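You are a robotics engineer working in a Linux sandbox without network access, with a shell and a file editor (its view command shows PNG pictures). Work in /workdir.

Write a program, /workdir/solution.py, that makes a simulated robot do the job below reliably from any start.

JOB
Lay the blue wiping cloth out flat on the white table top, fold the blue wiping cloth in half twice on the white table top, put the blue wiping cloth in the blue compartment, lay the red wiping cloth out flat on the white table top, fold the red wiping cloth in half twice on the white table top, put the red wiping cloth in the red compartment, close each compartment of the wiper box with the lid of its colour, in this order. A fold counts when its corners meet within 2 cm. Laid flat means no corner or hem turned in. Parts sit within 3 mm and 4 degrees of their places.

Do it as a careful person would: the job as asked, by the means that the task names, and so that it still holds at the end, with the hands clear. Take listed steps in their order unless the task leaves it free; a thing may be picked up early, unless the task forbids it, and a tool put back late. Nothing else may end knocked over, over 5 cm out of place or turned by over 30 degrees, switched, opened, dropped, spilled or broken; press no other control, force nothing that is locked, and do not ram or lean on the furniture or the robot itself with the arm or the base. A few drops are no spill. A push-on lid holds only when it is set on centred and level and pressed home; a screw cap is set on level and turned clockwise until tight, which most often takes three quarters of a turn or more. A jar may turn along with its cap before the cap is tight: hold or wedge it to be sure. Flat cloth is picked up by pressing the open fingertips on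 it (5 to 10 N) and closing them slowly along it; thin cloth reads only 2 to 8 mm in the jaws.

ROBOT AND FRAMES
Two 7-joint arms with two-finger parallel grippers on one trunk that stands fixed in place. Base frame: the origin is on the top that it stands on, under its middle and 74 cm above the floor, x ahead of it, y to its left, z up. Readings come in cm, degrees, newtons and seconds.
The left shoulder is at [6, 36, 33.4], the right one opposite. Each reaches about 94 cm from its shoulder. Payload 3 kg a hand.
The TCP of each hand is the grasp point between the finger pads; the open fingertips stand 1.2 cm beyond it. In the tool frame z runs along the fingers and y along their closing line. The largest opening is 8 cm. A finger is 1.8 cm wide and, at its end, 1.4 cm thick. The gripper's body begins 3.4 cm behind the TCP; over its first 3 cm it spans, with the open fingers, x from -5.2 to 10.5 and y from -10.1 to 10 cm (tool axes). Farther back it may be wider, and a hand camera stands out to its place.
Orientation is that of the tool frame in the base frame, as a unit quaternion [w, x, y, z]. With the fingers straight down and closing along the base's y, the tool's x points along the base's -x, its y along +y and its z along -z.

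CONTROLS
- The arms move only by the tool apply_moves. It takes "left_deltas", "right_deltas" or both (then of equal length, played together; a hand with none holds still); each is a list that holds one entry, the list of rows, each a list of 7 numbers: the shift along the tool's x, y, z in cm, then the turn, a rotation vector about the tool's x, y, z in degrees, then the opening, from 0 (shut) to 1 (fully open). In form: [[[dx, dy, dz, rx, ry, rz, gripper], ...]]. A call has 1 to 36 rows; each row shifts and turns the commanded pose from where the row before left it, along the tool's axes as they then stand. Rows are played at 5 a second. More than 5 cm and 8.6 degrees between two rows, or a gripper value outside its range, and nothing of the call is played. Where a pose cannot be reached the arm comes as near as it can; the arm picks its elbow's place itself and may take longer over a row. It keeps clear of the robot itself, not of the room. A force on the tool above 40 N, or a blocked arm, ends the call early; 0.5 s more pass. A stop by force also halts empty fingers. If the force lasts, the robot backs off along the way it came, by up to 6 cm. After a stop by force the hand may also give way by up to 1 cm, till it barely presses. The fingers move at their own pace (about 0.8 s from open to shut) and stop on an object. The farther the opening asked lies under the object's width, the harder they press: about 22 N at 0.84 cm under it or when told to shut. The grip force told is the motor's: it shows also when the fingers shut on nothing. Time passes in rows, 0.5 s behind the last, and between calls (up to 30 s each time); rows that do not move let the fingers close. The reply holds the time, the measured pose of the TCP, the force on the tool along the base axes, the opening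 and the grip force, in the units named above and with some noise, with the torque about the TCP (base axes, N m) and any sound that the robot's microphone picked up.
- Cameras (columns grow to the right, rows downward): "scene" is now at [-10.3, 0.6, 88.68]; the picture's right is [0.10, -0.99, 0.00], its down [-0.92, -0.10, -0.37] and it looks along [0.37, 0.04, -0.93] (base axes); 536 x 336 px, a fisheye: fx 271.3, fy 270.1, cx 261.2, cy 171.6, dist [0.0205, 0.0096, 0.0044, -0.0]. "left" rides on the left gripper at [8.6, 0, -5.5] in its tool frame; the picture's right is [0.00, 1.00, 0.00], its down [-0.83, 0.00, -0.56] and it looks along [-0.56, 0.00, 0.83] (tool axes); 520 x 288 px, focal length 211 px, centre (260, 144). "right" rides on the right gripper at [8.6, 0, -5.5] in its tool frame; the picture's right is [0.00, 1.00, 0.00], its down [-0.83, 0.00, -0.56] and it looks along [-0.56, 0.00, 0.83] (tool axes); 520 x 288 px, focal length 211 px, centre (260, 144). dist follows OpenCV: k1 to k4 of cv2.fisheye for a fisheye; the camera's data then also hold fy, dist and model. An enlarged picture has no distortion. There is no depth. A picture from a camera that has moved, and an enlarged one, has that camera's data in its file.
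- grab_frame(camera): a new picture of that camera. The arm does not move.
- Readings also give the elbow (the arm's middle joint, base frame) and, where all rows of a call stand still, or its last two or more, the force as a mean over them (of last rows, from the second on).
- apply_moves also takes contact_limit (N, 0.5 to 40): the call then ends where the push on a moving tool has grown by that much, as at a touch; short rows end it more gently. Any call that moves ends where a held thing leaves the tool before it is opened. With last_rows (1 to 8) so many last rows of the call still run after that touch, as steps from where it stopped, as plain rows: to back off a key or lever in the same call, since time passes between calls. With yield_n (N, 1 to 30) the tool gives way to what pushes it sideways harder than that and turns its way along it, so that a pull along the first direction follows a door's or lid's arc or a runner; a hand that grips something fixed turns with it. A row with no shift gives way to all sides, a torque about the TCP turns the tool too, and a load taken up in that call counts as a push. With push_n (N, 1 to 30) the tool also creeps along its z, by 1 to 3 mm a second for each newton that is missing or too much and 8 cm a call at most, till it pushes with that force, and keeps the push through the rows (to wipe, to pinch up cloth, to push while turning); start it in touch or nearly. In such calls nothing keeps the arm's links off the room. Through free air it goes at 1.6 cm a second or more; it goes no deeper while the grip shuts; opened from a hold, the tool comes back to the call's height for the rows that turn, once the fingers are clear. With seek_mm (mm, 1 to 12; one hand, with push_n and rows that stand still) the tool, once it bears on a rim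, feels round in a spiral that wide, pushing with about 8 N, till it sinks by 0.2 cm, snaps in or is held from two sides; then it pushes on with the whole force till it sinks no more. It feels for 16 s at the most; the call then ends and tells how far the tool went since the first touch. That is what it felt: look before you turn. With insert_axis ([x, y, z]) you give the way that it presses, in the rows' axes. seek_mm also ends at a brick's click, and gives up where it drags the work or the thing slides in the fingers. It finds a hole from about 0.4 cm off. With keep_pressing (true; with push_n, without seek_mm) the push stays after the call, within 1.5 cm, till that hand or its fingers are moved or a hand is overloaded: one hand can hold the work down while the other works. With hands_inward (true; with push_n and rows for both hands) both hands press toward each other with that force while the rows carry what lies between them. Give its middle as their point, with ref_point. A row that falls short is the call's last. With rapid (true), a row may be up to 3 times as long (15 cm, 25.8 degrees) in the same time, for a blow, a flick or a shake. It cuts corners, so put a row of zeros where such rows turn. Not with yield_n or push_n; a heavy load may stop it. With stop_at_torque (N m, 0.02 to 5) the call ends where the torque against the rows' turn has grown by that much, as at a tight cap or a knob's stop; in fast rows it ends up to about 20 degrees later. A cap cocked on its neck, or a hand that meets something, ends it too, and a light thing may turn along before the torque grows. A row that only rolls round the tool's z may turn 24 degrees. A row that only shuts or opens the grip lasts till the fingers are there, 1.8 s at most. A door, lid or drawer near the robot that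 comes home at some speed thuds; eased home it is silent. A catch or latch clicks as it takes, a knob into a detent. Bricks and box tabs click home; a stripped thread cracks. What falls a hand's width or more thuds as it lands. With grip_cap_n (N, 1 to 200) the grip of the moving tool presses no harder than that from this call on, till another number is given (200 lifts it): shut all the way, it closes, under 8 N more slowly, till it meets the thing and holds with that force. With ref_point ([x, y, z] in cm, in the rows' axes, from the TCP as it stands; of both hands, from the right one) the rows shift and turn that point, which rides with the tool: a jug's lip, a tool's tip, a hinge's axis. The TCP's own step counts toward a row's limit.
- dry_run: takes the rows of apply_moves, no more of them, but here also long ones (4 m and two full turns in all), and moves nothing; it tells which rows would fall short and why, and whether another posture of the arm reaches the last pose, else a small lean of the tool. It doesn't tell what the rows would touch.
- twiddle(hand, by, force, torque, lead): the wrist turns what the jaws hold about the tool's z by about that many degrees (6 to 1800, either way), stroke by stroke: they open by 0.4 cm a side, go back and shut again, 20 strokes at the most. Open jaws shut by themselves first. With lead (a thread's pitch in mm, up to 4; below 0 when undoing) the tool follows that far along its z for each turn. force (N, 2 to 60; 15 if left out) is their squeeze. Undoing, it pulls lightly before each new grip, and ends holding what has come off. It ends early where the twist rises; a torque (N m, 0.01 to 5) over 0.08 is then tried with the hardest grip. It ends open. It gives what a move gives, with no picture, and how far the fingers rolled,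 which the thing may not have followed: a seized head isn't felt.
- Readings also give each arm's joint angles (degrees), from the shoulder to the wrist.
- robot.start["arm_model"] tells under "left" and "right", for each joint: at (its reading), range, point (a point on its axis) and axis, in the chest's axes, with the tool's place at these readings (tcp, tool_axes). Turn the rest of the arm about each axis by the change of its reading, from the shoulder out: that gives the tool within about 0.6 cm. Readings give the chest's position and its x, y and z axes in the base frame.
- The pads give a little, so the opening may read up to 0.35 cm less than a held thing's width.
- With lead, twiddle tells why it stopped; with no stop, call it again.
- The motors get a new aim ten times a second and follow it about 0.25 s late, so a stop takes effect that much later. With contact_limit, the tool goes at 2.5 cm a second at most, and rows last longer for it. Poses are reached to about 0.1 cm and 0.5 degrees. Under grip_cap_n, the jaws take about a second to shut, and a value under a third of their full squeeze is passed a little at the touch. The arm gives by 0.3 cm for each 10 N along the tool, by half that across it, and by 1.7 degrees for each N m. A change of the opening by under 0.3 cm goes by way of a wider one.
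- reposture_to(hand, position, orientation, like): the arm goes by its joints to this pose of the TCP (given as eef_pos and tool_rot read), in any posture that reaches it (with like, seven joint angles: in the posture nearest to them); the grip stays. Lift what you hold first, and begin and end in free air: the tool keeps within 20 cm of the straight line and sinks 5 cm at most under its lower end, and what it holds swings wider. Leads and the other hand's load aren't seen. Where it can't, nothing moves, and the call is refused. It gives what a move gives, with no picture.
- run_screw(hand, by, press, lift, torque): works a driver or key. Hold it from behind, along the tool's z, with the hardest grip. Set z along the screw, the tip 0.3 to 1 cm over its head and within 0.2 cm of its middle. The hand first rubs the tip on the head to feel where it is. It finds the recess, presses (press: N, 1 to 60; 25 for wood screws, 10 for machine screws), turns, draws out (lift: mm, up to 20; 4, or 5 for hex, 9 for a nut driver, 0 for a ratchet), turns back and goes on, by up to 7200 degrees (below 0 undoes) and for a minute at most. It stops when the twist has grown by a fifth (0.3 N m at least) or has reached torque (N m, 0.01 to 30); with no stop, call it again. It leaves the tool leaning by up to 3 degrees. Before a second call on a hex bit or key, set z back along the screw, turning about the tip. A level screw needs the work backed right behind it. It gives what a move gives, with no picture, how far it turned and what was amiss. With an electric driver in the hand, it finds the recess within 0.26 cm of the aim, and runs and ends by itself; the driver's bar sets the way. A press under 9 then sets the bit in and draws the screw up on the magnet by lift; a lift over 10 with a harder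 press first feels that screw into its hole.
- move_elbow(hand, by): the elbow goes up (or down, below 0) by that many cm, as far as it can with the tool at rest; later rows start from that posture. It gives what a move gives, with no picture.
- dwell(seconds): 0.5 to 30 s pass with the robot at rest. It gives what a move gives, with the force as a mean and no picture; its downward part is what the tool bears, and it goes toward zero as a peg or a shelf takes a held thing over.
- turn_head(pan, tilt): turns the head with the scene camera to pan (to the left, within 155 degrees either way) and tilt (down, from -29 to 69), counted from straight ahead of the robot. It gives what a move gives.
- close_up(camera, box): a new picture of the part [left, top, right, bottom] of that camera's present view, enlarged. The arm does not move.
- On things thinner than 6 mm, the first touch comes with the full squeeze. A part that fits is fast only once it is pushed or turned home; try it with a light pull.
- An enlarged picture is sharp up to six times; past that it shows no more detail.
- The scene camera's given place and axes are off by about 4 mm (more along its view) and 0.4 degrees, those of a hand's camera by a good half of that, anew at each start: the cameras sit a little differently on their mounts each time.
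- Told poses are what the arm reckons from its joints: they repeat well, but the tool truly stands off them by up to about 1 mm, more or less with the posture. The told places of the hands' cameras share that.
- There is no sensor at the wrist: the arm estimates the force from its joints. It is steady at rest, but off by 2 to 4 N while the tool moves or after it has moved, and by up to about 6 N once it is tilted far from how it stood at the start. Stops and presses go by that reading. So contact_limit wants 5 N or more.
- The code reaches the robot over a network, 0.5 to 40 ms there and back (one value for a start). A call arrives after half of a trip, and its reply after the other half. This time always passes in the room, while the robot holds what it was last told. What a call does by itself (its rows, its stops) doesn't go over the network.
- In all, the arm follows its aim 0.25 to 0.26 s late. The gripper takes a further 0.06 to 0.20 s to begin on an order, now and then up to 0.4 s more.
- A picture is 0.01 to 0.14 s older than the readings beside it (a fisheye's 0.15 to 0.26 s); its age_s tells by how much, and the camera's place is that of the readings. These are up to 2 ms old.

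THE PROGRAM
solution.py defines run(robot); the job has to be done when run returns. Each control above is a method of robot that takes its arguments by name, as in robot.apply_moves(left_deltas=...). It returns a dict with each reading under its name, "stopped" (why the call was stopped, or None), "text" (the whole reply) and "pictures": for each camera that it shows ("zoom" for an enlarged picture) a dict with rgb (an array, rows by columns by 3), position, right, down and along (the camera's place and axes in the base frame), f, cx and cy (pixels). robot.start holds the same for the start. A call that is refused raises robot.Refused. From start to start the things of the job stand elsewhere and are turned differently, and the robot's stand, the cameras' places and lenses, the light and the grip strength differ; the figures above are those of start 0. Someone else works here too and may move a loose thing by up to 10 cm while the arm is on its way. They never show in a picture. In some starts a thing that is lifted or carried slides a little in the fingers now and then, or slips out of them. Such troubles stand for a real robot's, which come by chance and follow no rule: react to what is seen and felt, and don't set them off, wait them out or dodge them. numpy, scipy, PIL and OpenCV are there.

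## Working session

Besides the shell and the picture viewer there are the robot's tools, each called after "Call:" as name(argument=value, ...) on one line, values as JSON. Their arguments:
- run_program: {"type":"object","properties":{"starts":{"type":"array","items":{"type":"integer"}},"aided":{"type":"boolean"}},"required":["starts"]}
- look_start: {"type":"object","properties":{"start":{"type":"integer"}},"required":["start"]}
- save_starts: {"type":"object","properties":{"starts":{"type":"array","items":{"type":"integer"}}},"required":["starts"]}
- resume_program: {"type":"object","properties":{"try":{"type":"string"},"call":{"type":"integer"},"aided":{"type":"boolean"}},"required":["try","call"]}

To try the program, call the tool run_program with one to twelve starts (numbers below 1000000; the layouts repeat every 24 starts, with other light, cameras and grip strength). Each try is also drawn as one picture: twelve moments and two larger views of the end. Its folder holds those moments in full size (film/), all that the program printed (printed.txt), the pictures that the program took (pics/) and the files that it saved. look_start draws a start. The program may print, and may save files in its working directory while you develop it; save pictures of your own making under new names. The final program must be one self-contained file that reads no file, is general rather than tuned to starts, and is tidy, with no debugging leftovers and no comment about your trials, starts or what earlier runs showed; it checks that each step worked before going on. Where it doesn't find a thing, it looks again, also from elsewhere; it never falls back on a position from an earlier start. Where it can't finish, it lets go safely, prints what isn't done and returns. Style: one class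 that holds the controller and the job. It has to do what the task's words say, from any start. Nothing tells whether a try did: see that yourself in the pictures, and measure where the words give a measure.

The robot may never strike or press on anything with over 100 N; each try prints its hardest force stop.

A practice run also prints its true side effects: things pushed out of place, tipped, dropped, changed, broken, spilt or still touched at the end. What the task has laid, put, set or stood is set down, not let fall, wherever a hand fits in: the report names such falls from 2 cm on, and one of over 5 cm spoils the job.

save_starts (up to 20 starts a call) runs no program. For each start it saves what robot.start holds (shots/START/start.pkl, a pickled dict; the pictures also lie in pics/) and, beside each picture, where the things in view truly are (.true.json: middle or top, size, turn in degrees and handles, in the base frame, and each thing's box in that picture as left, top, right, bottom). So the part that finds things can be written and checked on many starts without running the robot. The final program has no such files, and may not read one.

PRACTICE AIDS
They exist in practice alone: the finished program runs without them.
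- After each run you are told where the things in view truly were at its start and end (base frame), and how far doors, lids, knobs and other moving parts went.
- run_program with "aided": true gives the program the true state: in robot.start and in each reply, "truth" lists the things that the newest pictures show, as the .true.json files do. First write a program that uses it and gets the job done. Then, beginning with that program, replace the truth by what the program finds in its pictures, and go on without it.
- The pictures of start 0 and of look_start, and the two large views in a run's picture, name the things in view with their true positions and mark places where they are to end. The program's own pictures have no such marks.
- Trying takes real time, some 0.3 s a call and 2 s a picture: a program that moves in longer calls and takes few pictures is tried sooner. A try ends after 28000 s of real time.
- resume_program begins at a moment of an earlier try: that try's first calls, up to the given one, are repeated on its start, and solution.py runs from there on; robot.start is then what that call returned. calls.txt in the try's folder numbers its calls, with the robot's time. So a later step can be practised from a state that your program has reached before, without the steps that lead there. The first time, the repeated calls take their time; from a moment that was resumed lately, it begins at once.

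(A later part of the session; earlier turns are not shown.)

View /workdir/view/ov0.png

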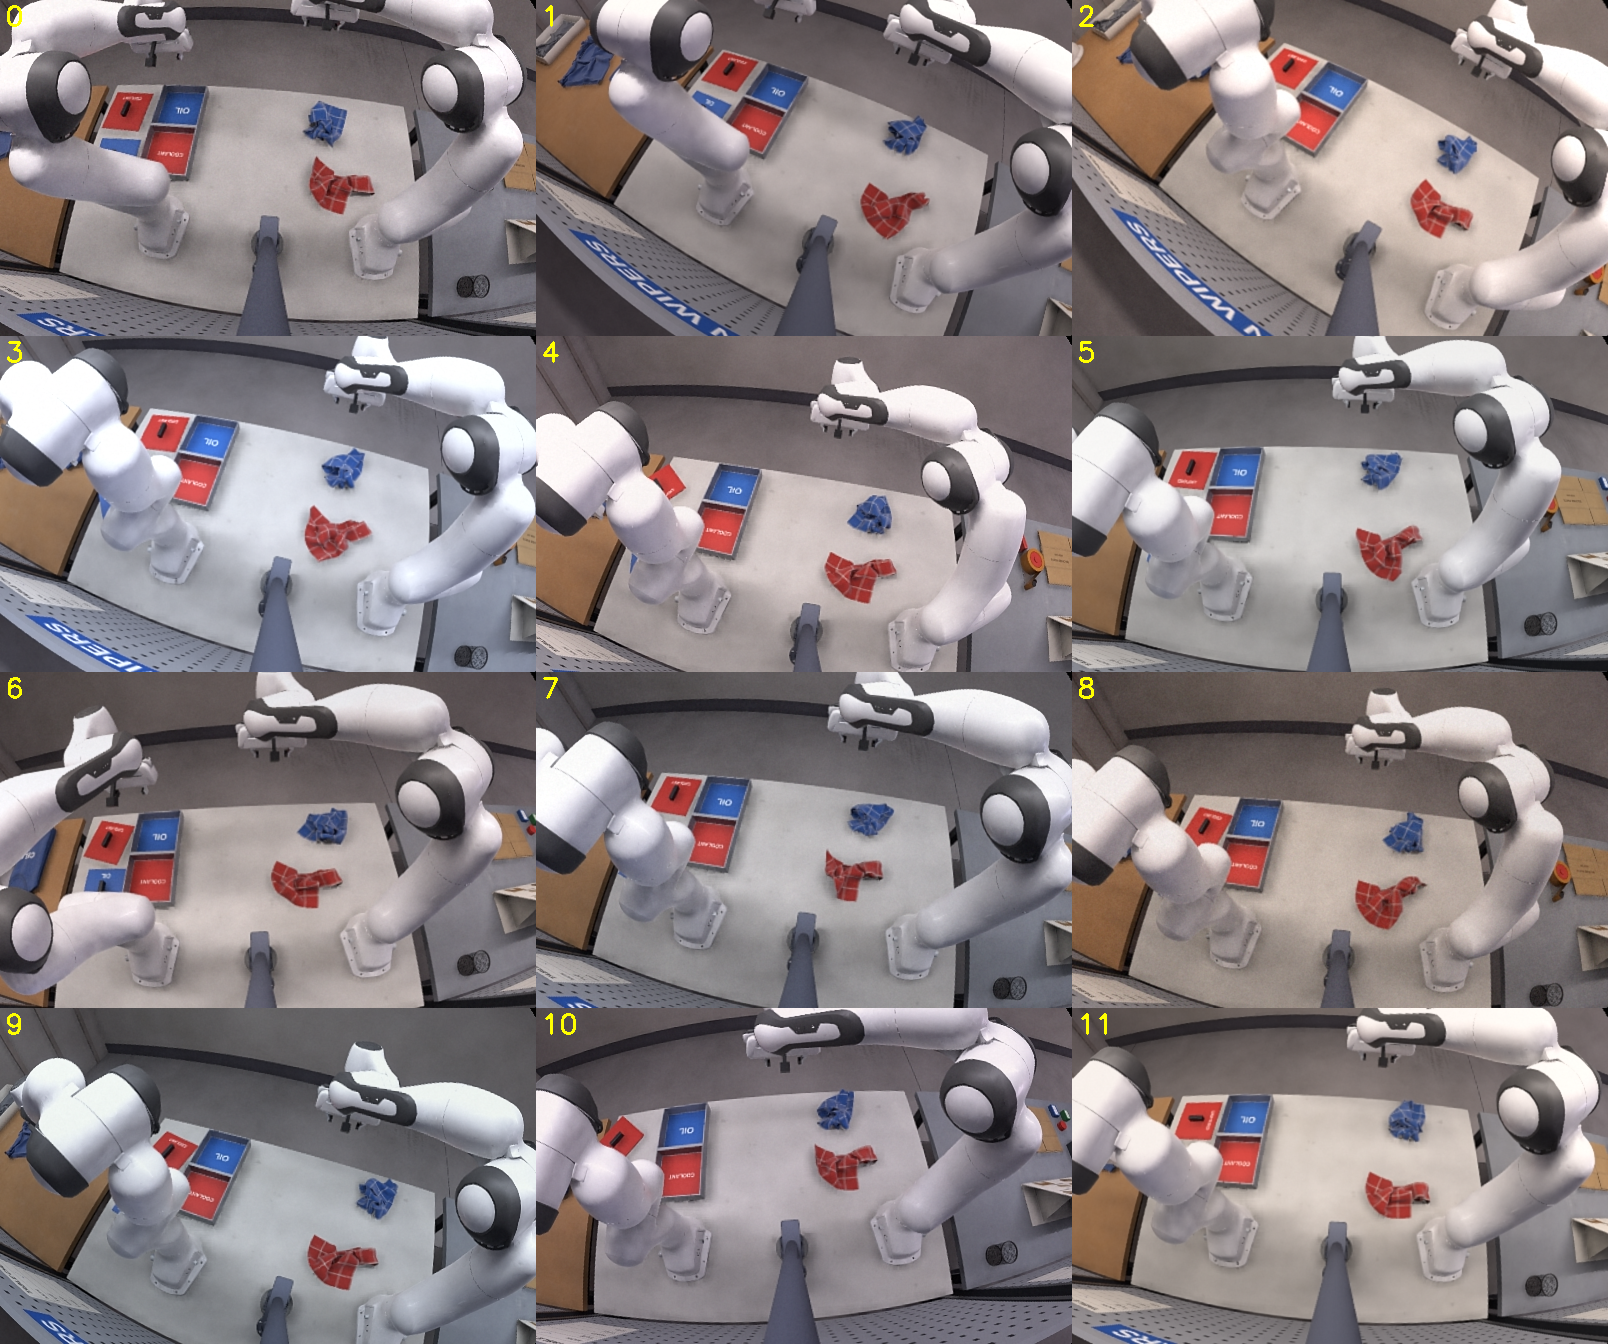

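View /workdir/view/ov1.png

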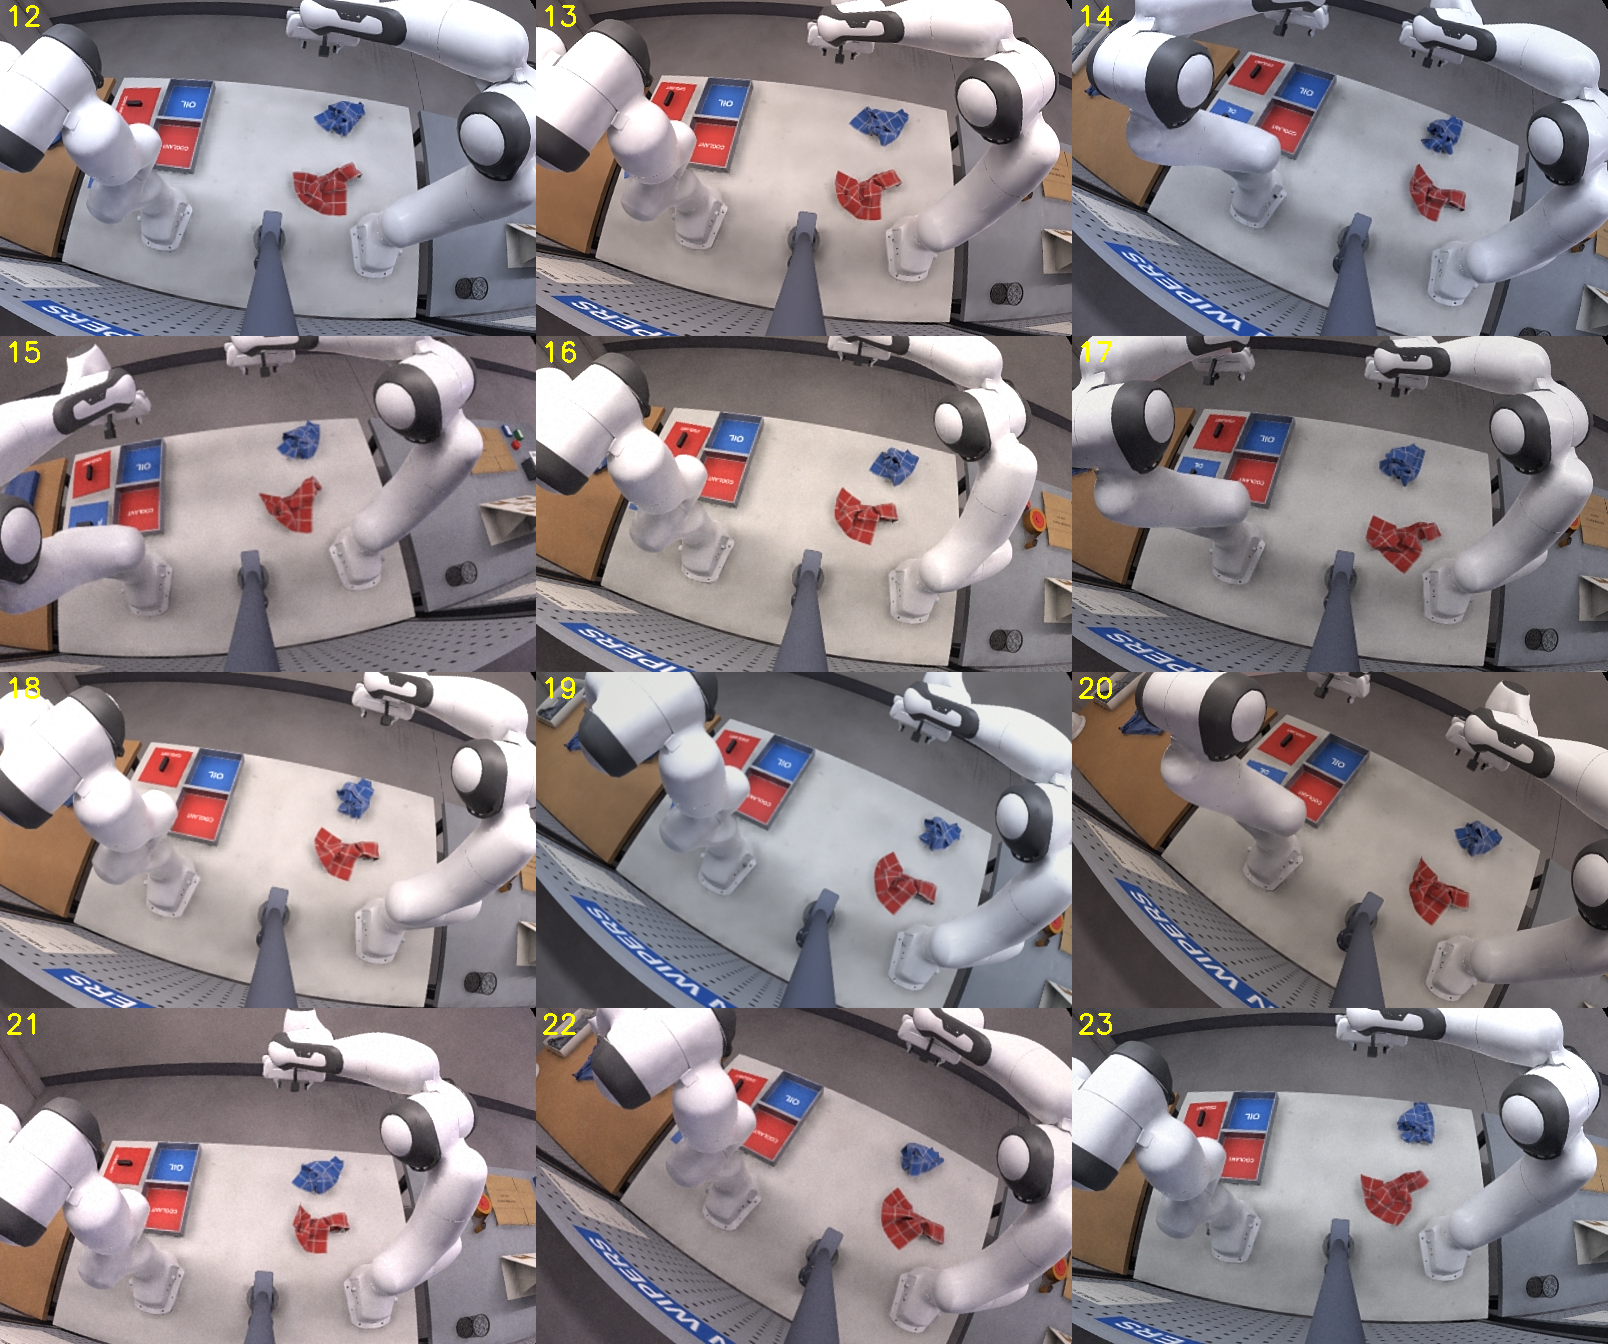

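```bash
cd /workdir; cat > base.py <<'E'
import time, json, pickle
import numpy as np, cv2
from scipy.spatial.transform import Rotation as Rot, Slerp

def down(yaw=0.0, tilt=0.0):
    """fingers down; yaw about base z; tilt about tool y"""
    return Rot.from_euler('z', yaw, degrees=True) * Rot.from_quat([0, 1, 0, 0]) * Rot.from_euler('y', tilt, degrees=True)

class Base:
    def __init__(s, robot):
        s.r = robot; s.st = robot.start
        s.grip = {h: min(1.0, s.st[h + '_gripper_width'] / 8) if s.st[h + '_grip_force'] < 3 else 0.0 for h in ('left', 'right')}
        s.t0 = time.time(); s.n = 0
    def log(s, *a):
        print('[%.1f | %.0f]' % (s.st['time_s'], time.time() - s.t0), *a, flush=True)
    def pos(s, h): return np.array(s.st[h + '_eef_pos'], float)
    def rot(s, h):
        w, x, y, z = s.st[h + '_tool_rot']; return Rot.from_quat([x, y, z, w])
    def upd(s, rep):
        s.st = {**s.st, **rep}; return rep
    def rows(s, h, poses):
        p, R = s.pos(h), s.rot(h); out = []
        for q, Q, g in poses:
            out.append([*map(float, R.inv().apply(q - p)), *map(float, (R.inv() * Q).as_rotvec(degrees=True)), float(g)])
            p, R = q, Q
        return out
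    def path(s, step=4.0, turn=8.0, hold=0, opts=None, **hands):
        """hands: list of waypoints (pos|None, rot|None, grip|None)"""
        cur = {h: (s.pos(h), s.rot(h), s.grip[h]) for h in hands}
        seq = {h: [] for h in hands}
        for k in range(max(len(v) for v in hands.values())):
            nxt = {}
            for h, v in hands.items():
                w = v[k] if k < len(v) else (None, None, None)
                w = tuple(w) + (None,) * (3 - len(w))
                nxt[h] = tuple(c if x is None else x for x, c in zip(w, cur[h]))
            n = max(max(np.linalg.norm(np.array(nxt[h][0]) - cur[h][0]) / step, np.degrees((cur[h][1].inv() * nxt[h][1]).magnitude()) / turn) for h in hands)
            n = max(1, int(np.ceil(n)))
            for h in hands:
                rv = (cur[h][1].inv() * nxt[h][1]).as_rotvec()
                for i in range(1, n + 1):
                    seq[h].append((cur[h][0] + (np.array(nxt[h][0]) - cur[h][0]) * i / n, cur[h][1] * Rot.from_rotvec(rv * i / n), nxt[h][2]))
                cur[h] = seq[h][-1]
        for h in hands: seq[h] += [seq[h][-1]] * hold
        N = len(next(iter(seq.values())))
        for a in range(0, N, 36):
            rep = s.upd(s.r.apply_moves(**{h + '_deltas': [s.rows(h, seq[h][a:a + 36])] for h in hands}, **(opts or {})))
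            for h in hands: s.grip[h] = seq[h][min(N, a + 36) - 1][2]
            if rep['stopped']:
                s.log('stopped', rep['stopped']); break
        for h in hands:
            s.log(h, 'at', s.pos(h), 'err', np.round(s.pos(h) - cur[h][0], 2), 'rot err %.1f' % np.degrees((s.rot(h).inv() * cur[h][1]).magnitude()), 'F', s.st[h + '_wrist_force'], 'w', s.st[h + '_gripper_width'], s.st[h + '_grip_force'], 'q', s.st[h + '_joint angles'])
        return rep
    def keep(s, name, rep):
        s.n += 1
        pickle.dump(rep, open('%02d_%s.pkl' % (s.n, name), 'wb'))
        s.truth = {t['name']: t for t in rep.get('truth', [])} if isinstance(rep.get('truth'), list) else rep.get('truth')
        return rep
    def shot(s, cam, name=''):
        rep = s.keep(name + '_' + cam, s.upd(s.r.grab_frame(camera=cam))); s.log('shot', s.n, cam, name); return rep['pictures'][cam]
    def zoom(s, cam, box, name=''):
        rep = s.keep(name + '_zoom', s.upd(s.r.close_up(camera=cam, box=[int(b) for b in box]))); s.log('zoom', s.n, cam, name); return rep['pictures']['zoom']

def project(c, P):
    d = np.asarray(P, float) - c['position']
    x, y, z = d @ c['right'], d @ c['down'], d @ c['along']
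    if c.get('model') == 'fisheye':
        r = np.hypot(x, y) + 1e-9; t = np.arctan2(r, z); k = c['dist']
        td = t * (1 + k[0] * t**2 + k[1] * t**4 + k[2] * t**6 + k[3] * t**8)
        return np.stack([c['cx'] + c['f'] * td * x / r, c['cy'] + c['fy'] * td * y / r], -1)
    return np.stack([c['cx'] + c['f'] * x / z, c['cy'] + c.get('fy', c['f']) * y / z], -1)
E
cat > exp.py <<'E'

def run(robot):
    s = Base(robot)
    print(robot.start.get('truth'))
    print(robot.turn_head(pan=0, tilt=62)['text'])
    c = s.shot('scene')
    print(s.st['text']); print(s.truth)
    T = s.truth
    for nm in ('blue', 'red'):
        u, v = project(c, T[nm + ' wiping cloth']['centre'])
        z = s.zoom('scene', [u - 45, v - 45, u + 45, v + 45], nm)
        print({k: (v.shape if k == 'rgb' else v) for k, v in z.items()})
    b = np.array(T['blue wiping cloth']['centre'])
    s.path(right=[([b[0] + 6, b[1], 18], down(0, 0))])
    s.shot('right')
    s.path(right=[([b[0] + 4, b[1], 16], down(0, 30))])
    s.shot('right')
    s.path(right=[([b[0], b[1], 8], down(0, 0), 0.7), ([b[0], b[1], 2.2],)])
    s.shot('right')
    s.path(right=[(None, None, 0)], hold=3)
    print(s.st['text'])
    s.path(right=[([b[0], b[1], 20],), ([45, 5, 40],)], hold=3)
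    c = s.shot('scene'); print(s.truth.get('blue wiping cloth'))
    s.shot('right')
    u, v = project(c, [45, 5, 28])
    s.zoom('scene', [u - 70, v - 70, u + 70, v + 70], 'hang')
    s.path(left=[([45, 35, 28], down(-90, -40))])
    s.shot('left'); print(s.truth.get('blue wiping cloth'))
    s.shot('scene')
E
cat base.py exp.py > solution.py
```

```text
(no output)
```

Call:
run_program(starts=[0], aided=true)

```text
start 0: the program ran to its end; ended at 16 s after 18 calls; force stops 0; side effects: wiper blue is still touched; picture: runs/003_start0/film.png
truly, at the start (base frame, cm): blue wiping cloth middle [46.9, -17.3, 1.9], its own corners [[46.6, -18.5, 0.1], [41.3, -10.6, 3.7], [46.6, -20.6, 1.6], [55.2, -24.3, 0.1]], 28% lying open; white table top top [19.5, 11.0, 0.0], turned 90.0 degrees; blue compartment top [48.3, 39.0, 0.4], turned 90.0 degrees; red wiping cloth middle [22.7, -24.1, 1.6], its own corners [[20.0, -35.4, 0.1], [25.0, -26.3, 0.1], [32.9, -14.7, 0.9], [12.3, -24.8, 0.1]], 31% lying open; red compartment top [28.7, 39.0, 0.4], turned 90.0 degrees; blue lid middle [23.8, 61.9, 1.8], turned -89.0 degrees; red lid middle [47.1, 64.1, 1.8], turned 87.0 degrees; wiper box middle [38.5, 39.0, 2.5], turned 90.0 degrees
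truly, at the end (base frame, cm): blue wiping cloth middle [44.5, 4.8, 36.6], its own corners [[44.4, 4.9, 37.8], [39.2, 7.8, 29.5], [45.3, 4.9, 38.0], [48.4, 4.1, 24.2]], 12% lying open; white table top top [19.5, 11.0, 0.0], turned 90.0 degrees; blue compartment top [48.3, 39.0, 0.4], turned 90.0 degrees; red wiping cloth middle [22.7, -24.1, 1.6], its own corners [[20.0, -35.4, 0.1], [25.0, -26.3, 0.1], [32.9, -14.7, 0.9], [12.3, -24.8, 0.1]], 31% lying open; red compartment top [28.7, 39.0, 0.4], turned 90.0 degrees; blue lid middle [23.8, 61.9, 1.8], turned -89.0 degrees; red lid middle [47.1, 64.1, 1.8], turned 87.0 degrees; wiper box middle [38.5, 39.0, 2.5], turned 90.0 degrees
 52.85 -17.3   17.99] err [-0.05  0.   -0.01] rot err 0.2 F [0.6, -0.4, 1.2] w 8.0 0.0 q [17.3, 6.1, 4.4, 136.1, -0.7, 37.7, 22.3]
[2.9 | 6] shot 4 right 
[4.3 | 8] right at [ 50.96 -17.26  16.08] err [0.06 0.04 0.08] rot err 0.2 F [0.4, -1.7, -0.6] w 8.0 0.1 q [14.3, 19.4, 5.1, 117.2, 8.4, 72.0, 15.0]
[4.3 | 8] shot 5 right 
[6.0 | 11] right at [ 46.86 -17.36   2.17] err [-0.04 -0.06 -0.03] rot err 0.4 F [0.0, 0.7, 0.5] w 5.61 0.1 q [22.1, 24.1, 1.8, 144.3, -3.5, 11.9, 26.9]
[6.0 | 12] shot 6 right 
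[8.8 | 21] right at [ 46.8  -17.36   2.2 ] err [-0.06  0.    0.03] rot err 0.2 F [1.3, -0.2, 1.9] w 0.5 15.2 q [22.1, 24.0, 1.8, 144.5, -3.4, 11.7, 26.9]
time_s: 8.8
left_eef_pos: [51.25, 38.28, 28.04]
left_tool_rot: [0.0, 0.0, 1.0, 0.0]
left_wrist_force: [0.1, 0.8, 1.4]
left_mean force: [0.12, 0.81, 1.26]
left_moment: [-0.04, 0.09, -0.02]
left_gripper_width: 8.0
left_grip_force: 0.0
left_joint angles: [-3.9, -12.4, 1.0, 140.7, 0.3, 51.8, -3.1]
left_elbow: [7.3, 35.9, 66.01]
right_eef_pos: [46.8, -17.36, 2.2]
right_tool_rot: [-0.002, -0.002, 1.0, 0.0]
right_wrist_force: [1.3, -0.2, 1.9]
right_mean force: [0.79, 0.29, 0.91]
right_moment: [-0.01, 0.24, 0.08]
right_gripper_width: 0.5
right_grip_force: 15.2
right_joint angles: [22.1, 24.0, 1.8, 144.5, -3.4, 11.7, 26.9]
right_elbow: [24.8, -28.1, 58.89]
right joints allow a turn about the tool's z of: [140.0, -280.0]
chest position: [-0.01, 0.0, 33.4]
chest axes: [[1.0, 0.0, 0.0], [0.0, 1.0, 0.0], [0.0, 0.0, 1.0]]
head pan, tilt: [0.0, 61.9]
[12.5 | 36] right at [44.99  5.05 39.96] err [-0.01  0.05 -0.04] rot err 0.1 F [-0.4, 0.7, -1.2] w 0.5 14.3 q [29.8, 1.1, 16.8, 107.2, -0.2, 72.0, 46.4]
[12.5 | 38] shot 7 scene 
{'name': 'blue wiping cloth', 'centre': [44.5, 4.8, 36.6], 'corners': [[37.0, 8.2, 37.6], [37.6, 1.1, 38.5], [55.2, 3.7, 35.0], [55.7, 5.6, 37.1]], 'top_z': 42.1, 'own_corners': [[44.4, 4.9, 37.8], [39.2, 7.9, 29.5], [45.3, 4.9, 38.1], [48.4, 3.7, 24.2]], 'lies_open': 0.12}
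[12.5 | 38] shot 8 right 
[12.5 | 40] zoom 9 scene hang
[15.8 | 49] left at [44.99 34.97 28.  ] err [-0.01 -0.03  0.  ] rot err 0.2 F [0.5, 0.4, 0.9] w 8.0 0.0 q [19.2, -20.9, -32.3, 149.1, 32.8, 61.3, -119.8]
[15.8 | 51] shot 10 left 
{'name': 'blue wiping cloth', 'centre': [44.5, 4.8, 36.6], 'corners': [[37.0, 8.2, 37.6], [37.6, 1.1, 38.5], [55.2, 3.8, 34.9], [55.8, 5.7, 37.1]], 'top_z': 42.0, 'own_corners': [[44.4, 4.9, 37.8], [39.2, 7.8, 29.5], [45.3, 4.9, 38.0], [48.4, 4.1, 24.2]], 'lies_open': 0.12}
[15.8 | 52] shot 11 scene
```

```bash
cd /workdir; ls -R runs/003_start0 | head -80; head -c 5000 runs/003_start0/printed.txt | tail -c 3300; cat runs/003_start0/calls.txt
```

```text
runs/003_start0:
01__scene.pkl
02_blue_zoom.pkl
03_red_zoom.pkl
04__right.pkl
05__right.pkl
06__right.pkl
07__scene.pkl
08__right.pkl
09_hang_zoom.pkl
10__left.pkl
11__scene.pkl
calls.txt
film
film.png
pics
printed.txt
solution.py

runs/003_start0/film:
00_0s.png
01_0s.png
02_1s.png
03_1s.png
04_9s.png
05_9s.png
06_13s.png
07_13s.png
08_16s.png
09_16s.png
10_16s.png
11_16s.png

runs/003_start0/pics:
000_left.json
000_left.png
000_right.json
000_right.png
000_scene.json
000_scene.png
002_scene.json
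002_scene.png
003_zoom.json
003_zoom.png
004_zoom.json
004_zoom.png
006_right.json
006_right.png
008_right.json
008_right.png
010_right.json
010_right.png
014_scene.json
014_scene.png
015_right.json
015_right.png
016_zoom.json
016_zoom.png
018_left.json
018_left.png
019_scene.json
019_scene.png
0.1
right_joint angles: [19.4, 10.9, 5.3, 101.2, -1.1, 68.0, 25.0]
right_elbow: [19.0, -30.58, 62.89]
chest position: [-0.01, 0.0, 33.4]
chest axes: [[1.0, 0.0, 0.0], [0.0, 1.0, 0.0], [0.0, 0.0, 1.0]]
head pan, tilt: [0.0, 61.9]
[0.0 | 2] shot 1 scene 
taken
{'blue wiping cloth': {'name': 'blue wiping cloth', 'centre': [46.9, -17.3, 1.9], 'corners': [[37.0, -20.7, 0.6], [54.9, -27.2, 0.1], [57.8, -15.1, 1.0], [42.6, -9.3, 1.6]], 'top_z': 5.8, 'own_corners': [[46.6, -18.5, 0.1], [41.3, -10.6, 3.7], [46.6, -20.6, 1.6], [55.2, -24.3, 0.1]], 'lies_open': 0.28}, 'white table top': {'name': 'white table top', 'top': [19.5, 11.0, 0.0], 'size': [128.0, 83.0], 'yaw': 90.0}, 'blue compartment': {'name': 'blue compartment', 'top': [48.3, 39.0, 0.4], 'size': [18.4, 18.4], 'yaw': 90.0}, 'red wiping cloth': {'name': 'red wiping cloth', 'centre': [22.7, -24.1, 1.6], 'corners': [[12.3, -24.8, 0.1], [25.6, -34.0, 1.6], [32.9, -14.7, 0.9], [20.4, -12.2, 2.6]], 'top_z': 5.1, 'own_corners': [[20.0, -35.4, 0.1], [25.0, -26.3, 0.1], [32.9, -14.7, 0.9], [12.3, -24.8, 0.1]], 'lies_open': 0.31}, 'red compartment': {'name': 'red compartment', 'top': [28.7, 39.0, 0.4], 'size': [18.4, 18.4], 'yaw': 90.0}, 'blue lid': {'name': 'blue lid', 'centre': [23.8, 61.9, 1.8], 'size': [19.0, 19.0, 3.6], 'yaw': -89.0, 'tilt': 0, 'foot_top_z': [0.0, 3.6]}, 'red lid': {'name': 'red lid', 'centre': [47.1, 64.1, 1.8], 'size': [19.0, 19.0, 3.6], 'yaw': 87.0, 'tilt': 0, 'foot_top_z': [0.0, 3.6]}, 'wiper box': {'name': 'wiper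 box', 'centre': [38.5, 39.0, 2.5], 'size': [19.2, 38.8, 5.0], 'yaw': 90.0, 'tilt': 0, 'foot_top_z': [0.0, 5.0]}}
[0.0 | 4] zoom 2 scene blue
{'position': array([-9.500e+00,  1.000e-02,  8.933e+01]), 'right': array([ 4.e-04, -1.e+00,  0.e+00]), 'down': array([-8.822e-01, -4.000e-04, -4.710e-01]), 'along': array([ 4.710e-01,  2.000e-04, -8.822e-01]), 'f': 1526.8, 'cx': 1.2, 'cy': 404.1, 'age_s': 0.23, 'rgb': (536, 536, 3)}
[0.0 | 5] zoom 3 scene red
{'position': array([-9.500e+00,  1.000e-02,  8.933e+01]), 'right': array([ 4.e-04, -1.e+00,  0.e+00]), 'down': array([-8.822e-01, -4.000e-04, -4.710e-01]), 'along': array([ 4.710e-01,  2.000e-04, -8.822e-01]), 'f': 1449.8, 'cx': -128.0, 'cy': 53.5, 'age_s': 0.25, 'rgb': (536, 536, 3)}
[2.9 | 6] right at [ 52.85 -17.3   17.99] err [-0.05  0.   -0.01] rot err 0.2 F [0.6, -0.4, 1.2] w 8.0 0.0 q [17.3, 6.1, 4.4, 136.1, -0.7, 37.7, 22.3]
[2.9 | 6] shot 4 right 
[4.3 | 8] right at [ 50.96 -17.26  16.08] err [0.06 0.04 0.08] rot err 0.2 F [0.4, -1.7, -0.6] w 8.0 0.1 q [14.3, 19.4, 5.1, 117.2, 8.4, 72.0, 15.0]
[4.3 | 8] shot 5 right 
[6.0 | 11] right at [ 46.86 -17.36   2.17] err [-0.04 -0.06 -0.03] rot err 0.4 F [0.0, 0.7, 0.5] w 5.61 0.1 q [22.1, 24.1, 1.8, 144.3, -3.5, 11.9, 26.9]
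[6.0 | 12] shot 6 right 
[8.8 | 21] right at [ 46.8  -17.36   2.2 ] err [-0.06  0.    0.03] rot err 0.2 F [1.3, -0.2, 1.9] w 0.5 15.2 q [22.1, 24.0, 1.8, 144.5, -3.4, 11.7, 26.9]
time_s: 8.8
left_eef_pos: [51.25, 38.28, 28.04]
left_tool_rot: [0.0, 0.0, 1.0, 0.0]
left_wrist_force: [0.1, 0.8, 1.4]
left_mean force: [0.12, 0.81, 1.26]
left_moment: [-0.04, 0.09, -0.02]
left_gripper_width: 8.0
left_grip_force: 0.0
left_joint angles: [-3.9, -12.4, 1.0, 140.7, 0.3, 51.8, -3.1]
left_elbow: [7.3, 35.9, 66.01]
right_eef_pos: [46.8, -17.36, 2.2]
right_tool_rot: 1 1.1 s turn_head
2 1.1 s grab_frame
3 1.1 s close_up
4 1.2 s close_up
5 2.9 s apply_moves
6 2.9 s grab_frame
7 4.3 s apply_moves
8 4.3 s grab_frame
9 6.0 s apply_moves
10 6.0 s grab_frame
11 8.8 s apply_moves
12 12.5 s apply_moves
13 12.5 s grab_frame
14 12.5 s grab_frame
15 12.6 s close_up
16 15.8 s apply_moves
17 15.8 s grab_frame
18 15.8 s grab_frame
```

View /workdir/runs/003_start0/film.png

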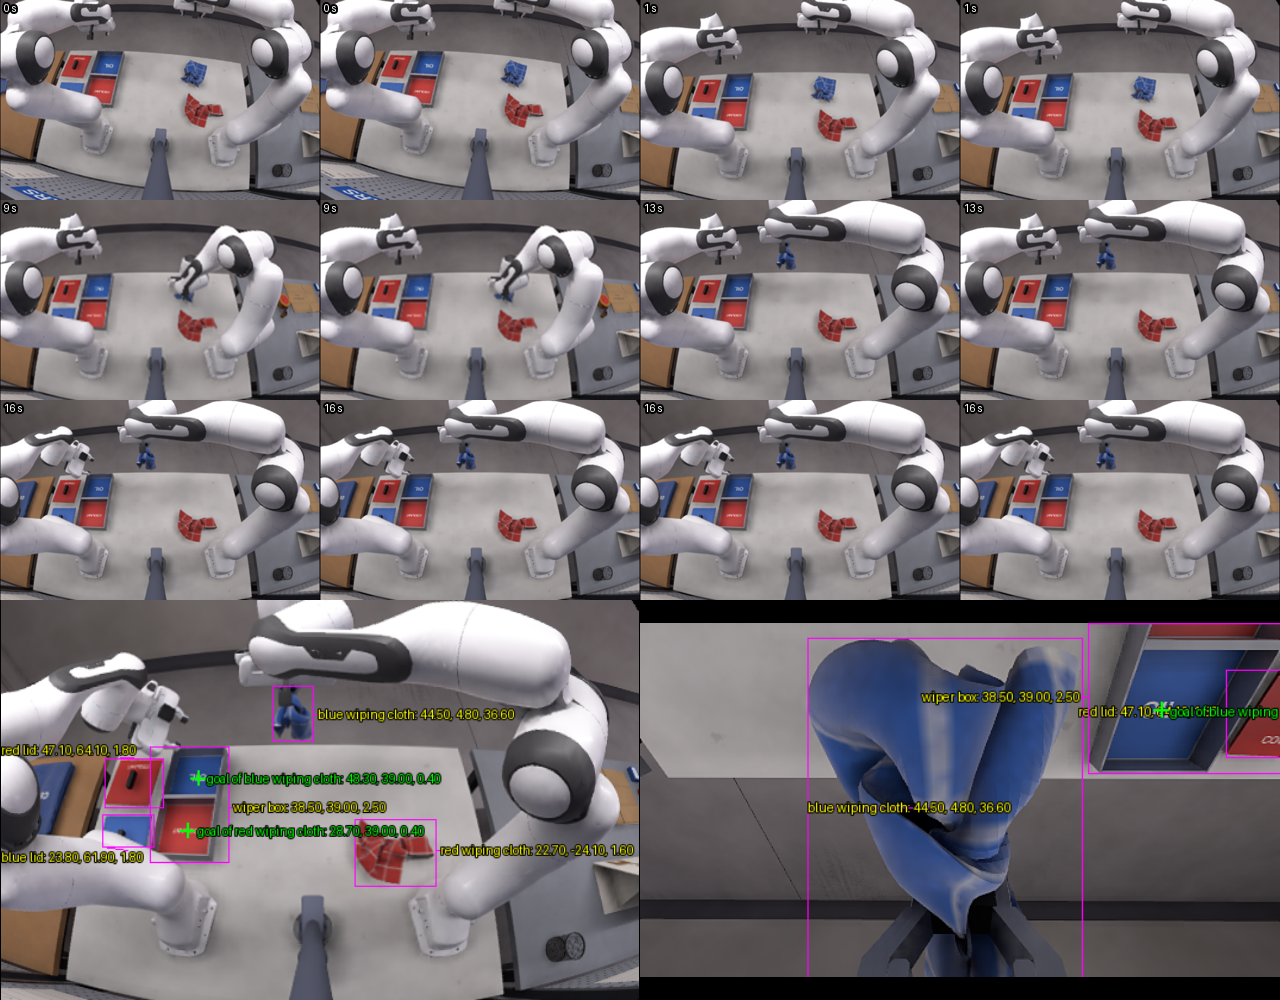

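```bash
cd /workdir; cat > tools/m.py <<'E'
#!/usr/bin/env python3
# montage: m.py out cols height files...
import sys, cv2, numpy as np, os
out, cols, H = sys.argv[1], int(sys.argv[2]), int(sys.argv[3])
ims=[]
for f in sys.argv[4:]:
    im=cv2.imread(f); s=H/im.shape[0]
    im=cv2.resize(im,(int(im.shape[1]*s),H),interpolation=cv2.INTER_AREA if s<1 else cv2.INTER_CUBIC)
    n=os.path.basename(f)[:-4]
    cv2.putText(im,n,(3,14),0,0.45,(0,0,0),3); cv2.putText(im,n,(3,14),0,0.45,(0,255,255),1); ims.append(im)
rows=[np.hstack(ims[i:i+cols]) for i in range(0,len(ims),cols)]
W=max(r.shape[1] for r in rows)
cv2.imwrite('/workdir/view/'+out+'.png',np.vstack([np.pad(r,((0,0),(0,W-r.shape[1]),(0,0))) for r in rows]))
E
chmod +x tools/m.py; cd runs/003_start0/pics; ../../../tools/m.py a 3 500 003_zoom.png 004_zoom.png 016_zoom.png;  ../../../tools/m.py b 2 400 006_right.png 008_right.png 010_right.png 018_left.png
```

```text
(no output)
```

View /workdir/view/a.png

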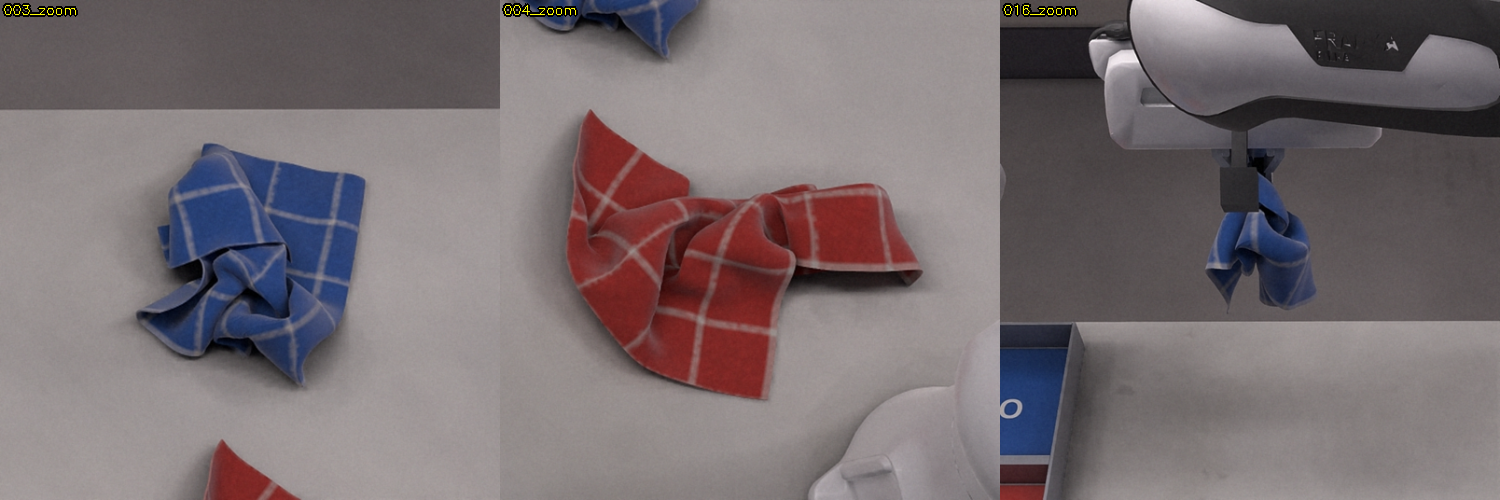

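View /workdir/view/b.png

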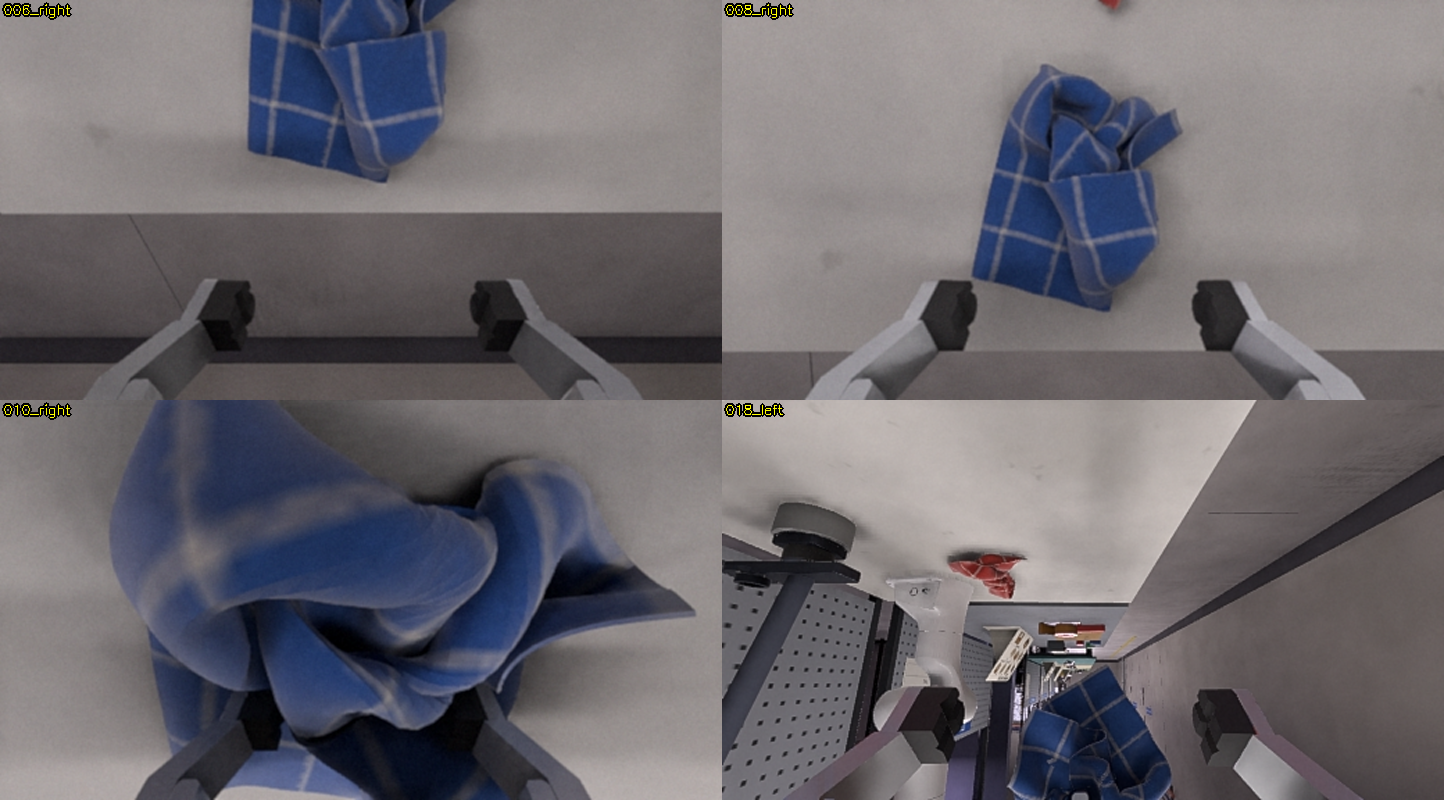

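```bash
cd /workdir; cat >> base.py <<'E'

def wrap(a): return (a + 180) % 360 - 180
def look(s, P, name, half=60):
    c = s.scene
    u, v = project(c, P)
    u = np.clip(u, half, 536 - half); v = np.clip(v, half, 336 - half)
    z = s.zoom('scene', [u - half, v - half, u + half, v + half], name)
    for k in ('blue', 'red'):
        t = s.truth.get(k + ' wiping cloth')
        if t and k == s.col: s.log('   ', k, t['own_corners'], t['lies_open'], t['top_z']); s.oc = np.array(t['own_corners']); s.ce = np.array(t['centre'])
    return z
E
cat > exp.py <<'E'

def run(robot):
    s = Base(robot); s.col = 'blue'
    print(time.time())
    s.upd(robot.turn_head(pan=0, tilt=55))
    s.scene = s.shot('scene')
    look(s, [48, -20, 0], 'start', 45)
    C = s.oc; k = np.argmax(np.linalg.norm(C[:, :2] - s.ce[:2], axis=1))
    d = s.ce[:2] - C[k, :2]; d /= np.linalg.norm(d)
    p = C[k, :2] + d * 1.5
    yaw = (np.degrees(np.arctan2(d[1], d[0])) - 90 + 90) % 180 - 90
    s.log('corner', k, C[k], yaw)
    s.path(right=[([*p, 8], down(yaw), 0.5), ([*p, 1.8],)], left=[([45, 42, 30], down(-90, -45))])
    s.shot('right', 'pre')
    s.path(right=[(None,)], hold=2, opts=dict(push_n=7))
    s.path(right=[(None, None, g) for g in (0.4, 0.3, 0.2, 0.1, 0)], opts=dict(push_n=7))
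    s.shot('right', 'closed')
    s.path(right=[([*p, 25],), ([45, 5, 48], down(0))], hold=3)
    s.shot('right', 'hang')
    look(s, [45, 5, 28], 'hang', 70)
    s.shot('left', 'hang')
    s.path(left=[([45, 50, 40], down(0))], right=[([45, 22, 44],), ([45, 18, 33],), ([45, -15, 3],), ([45, -22, 2],)])
    s.path(right=[(None, None, 0.6), ([45, -22, 10],), ([40, -40, 25],)])
    look(s, [45, 0, 0], 'laid', 70)
    print(time.time())
E
cat base.py exp.py > solution.py
```

```text
(no output)
```

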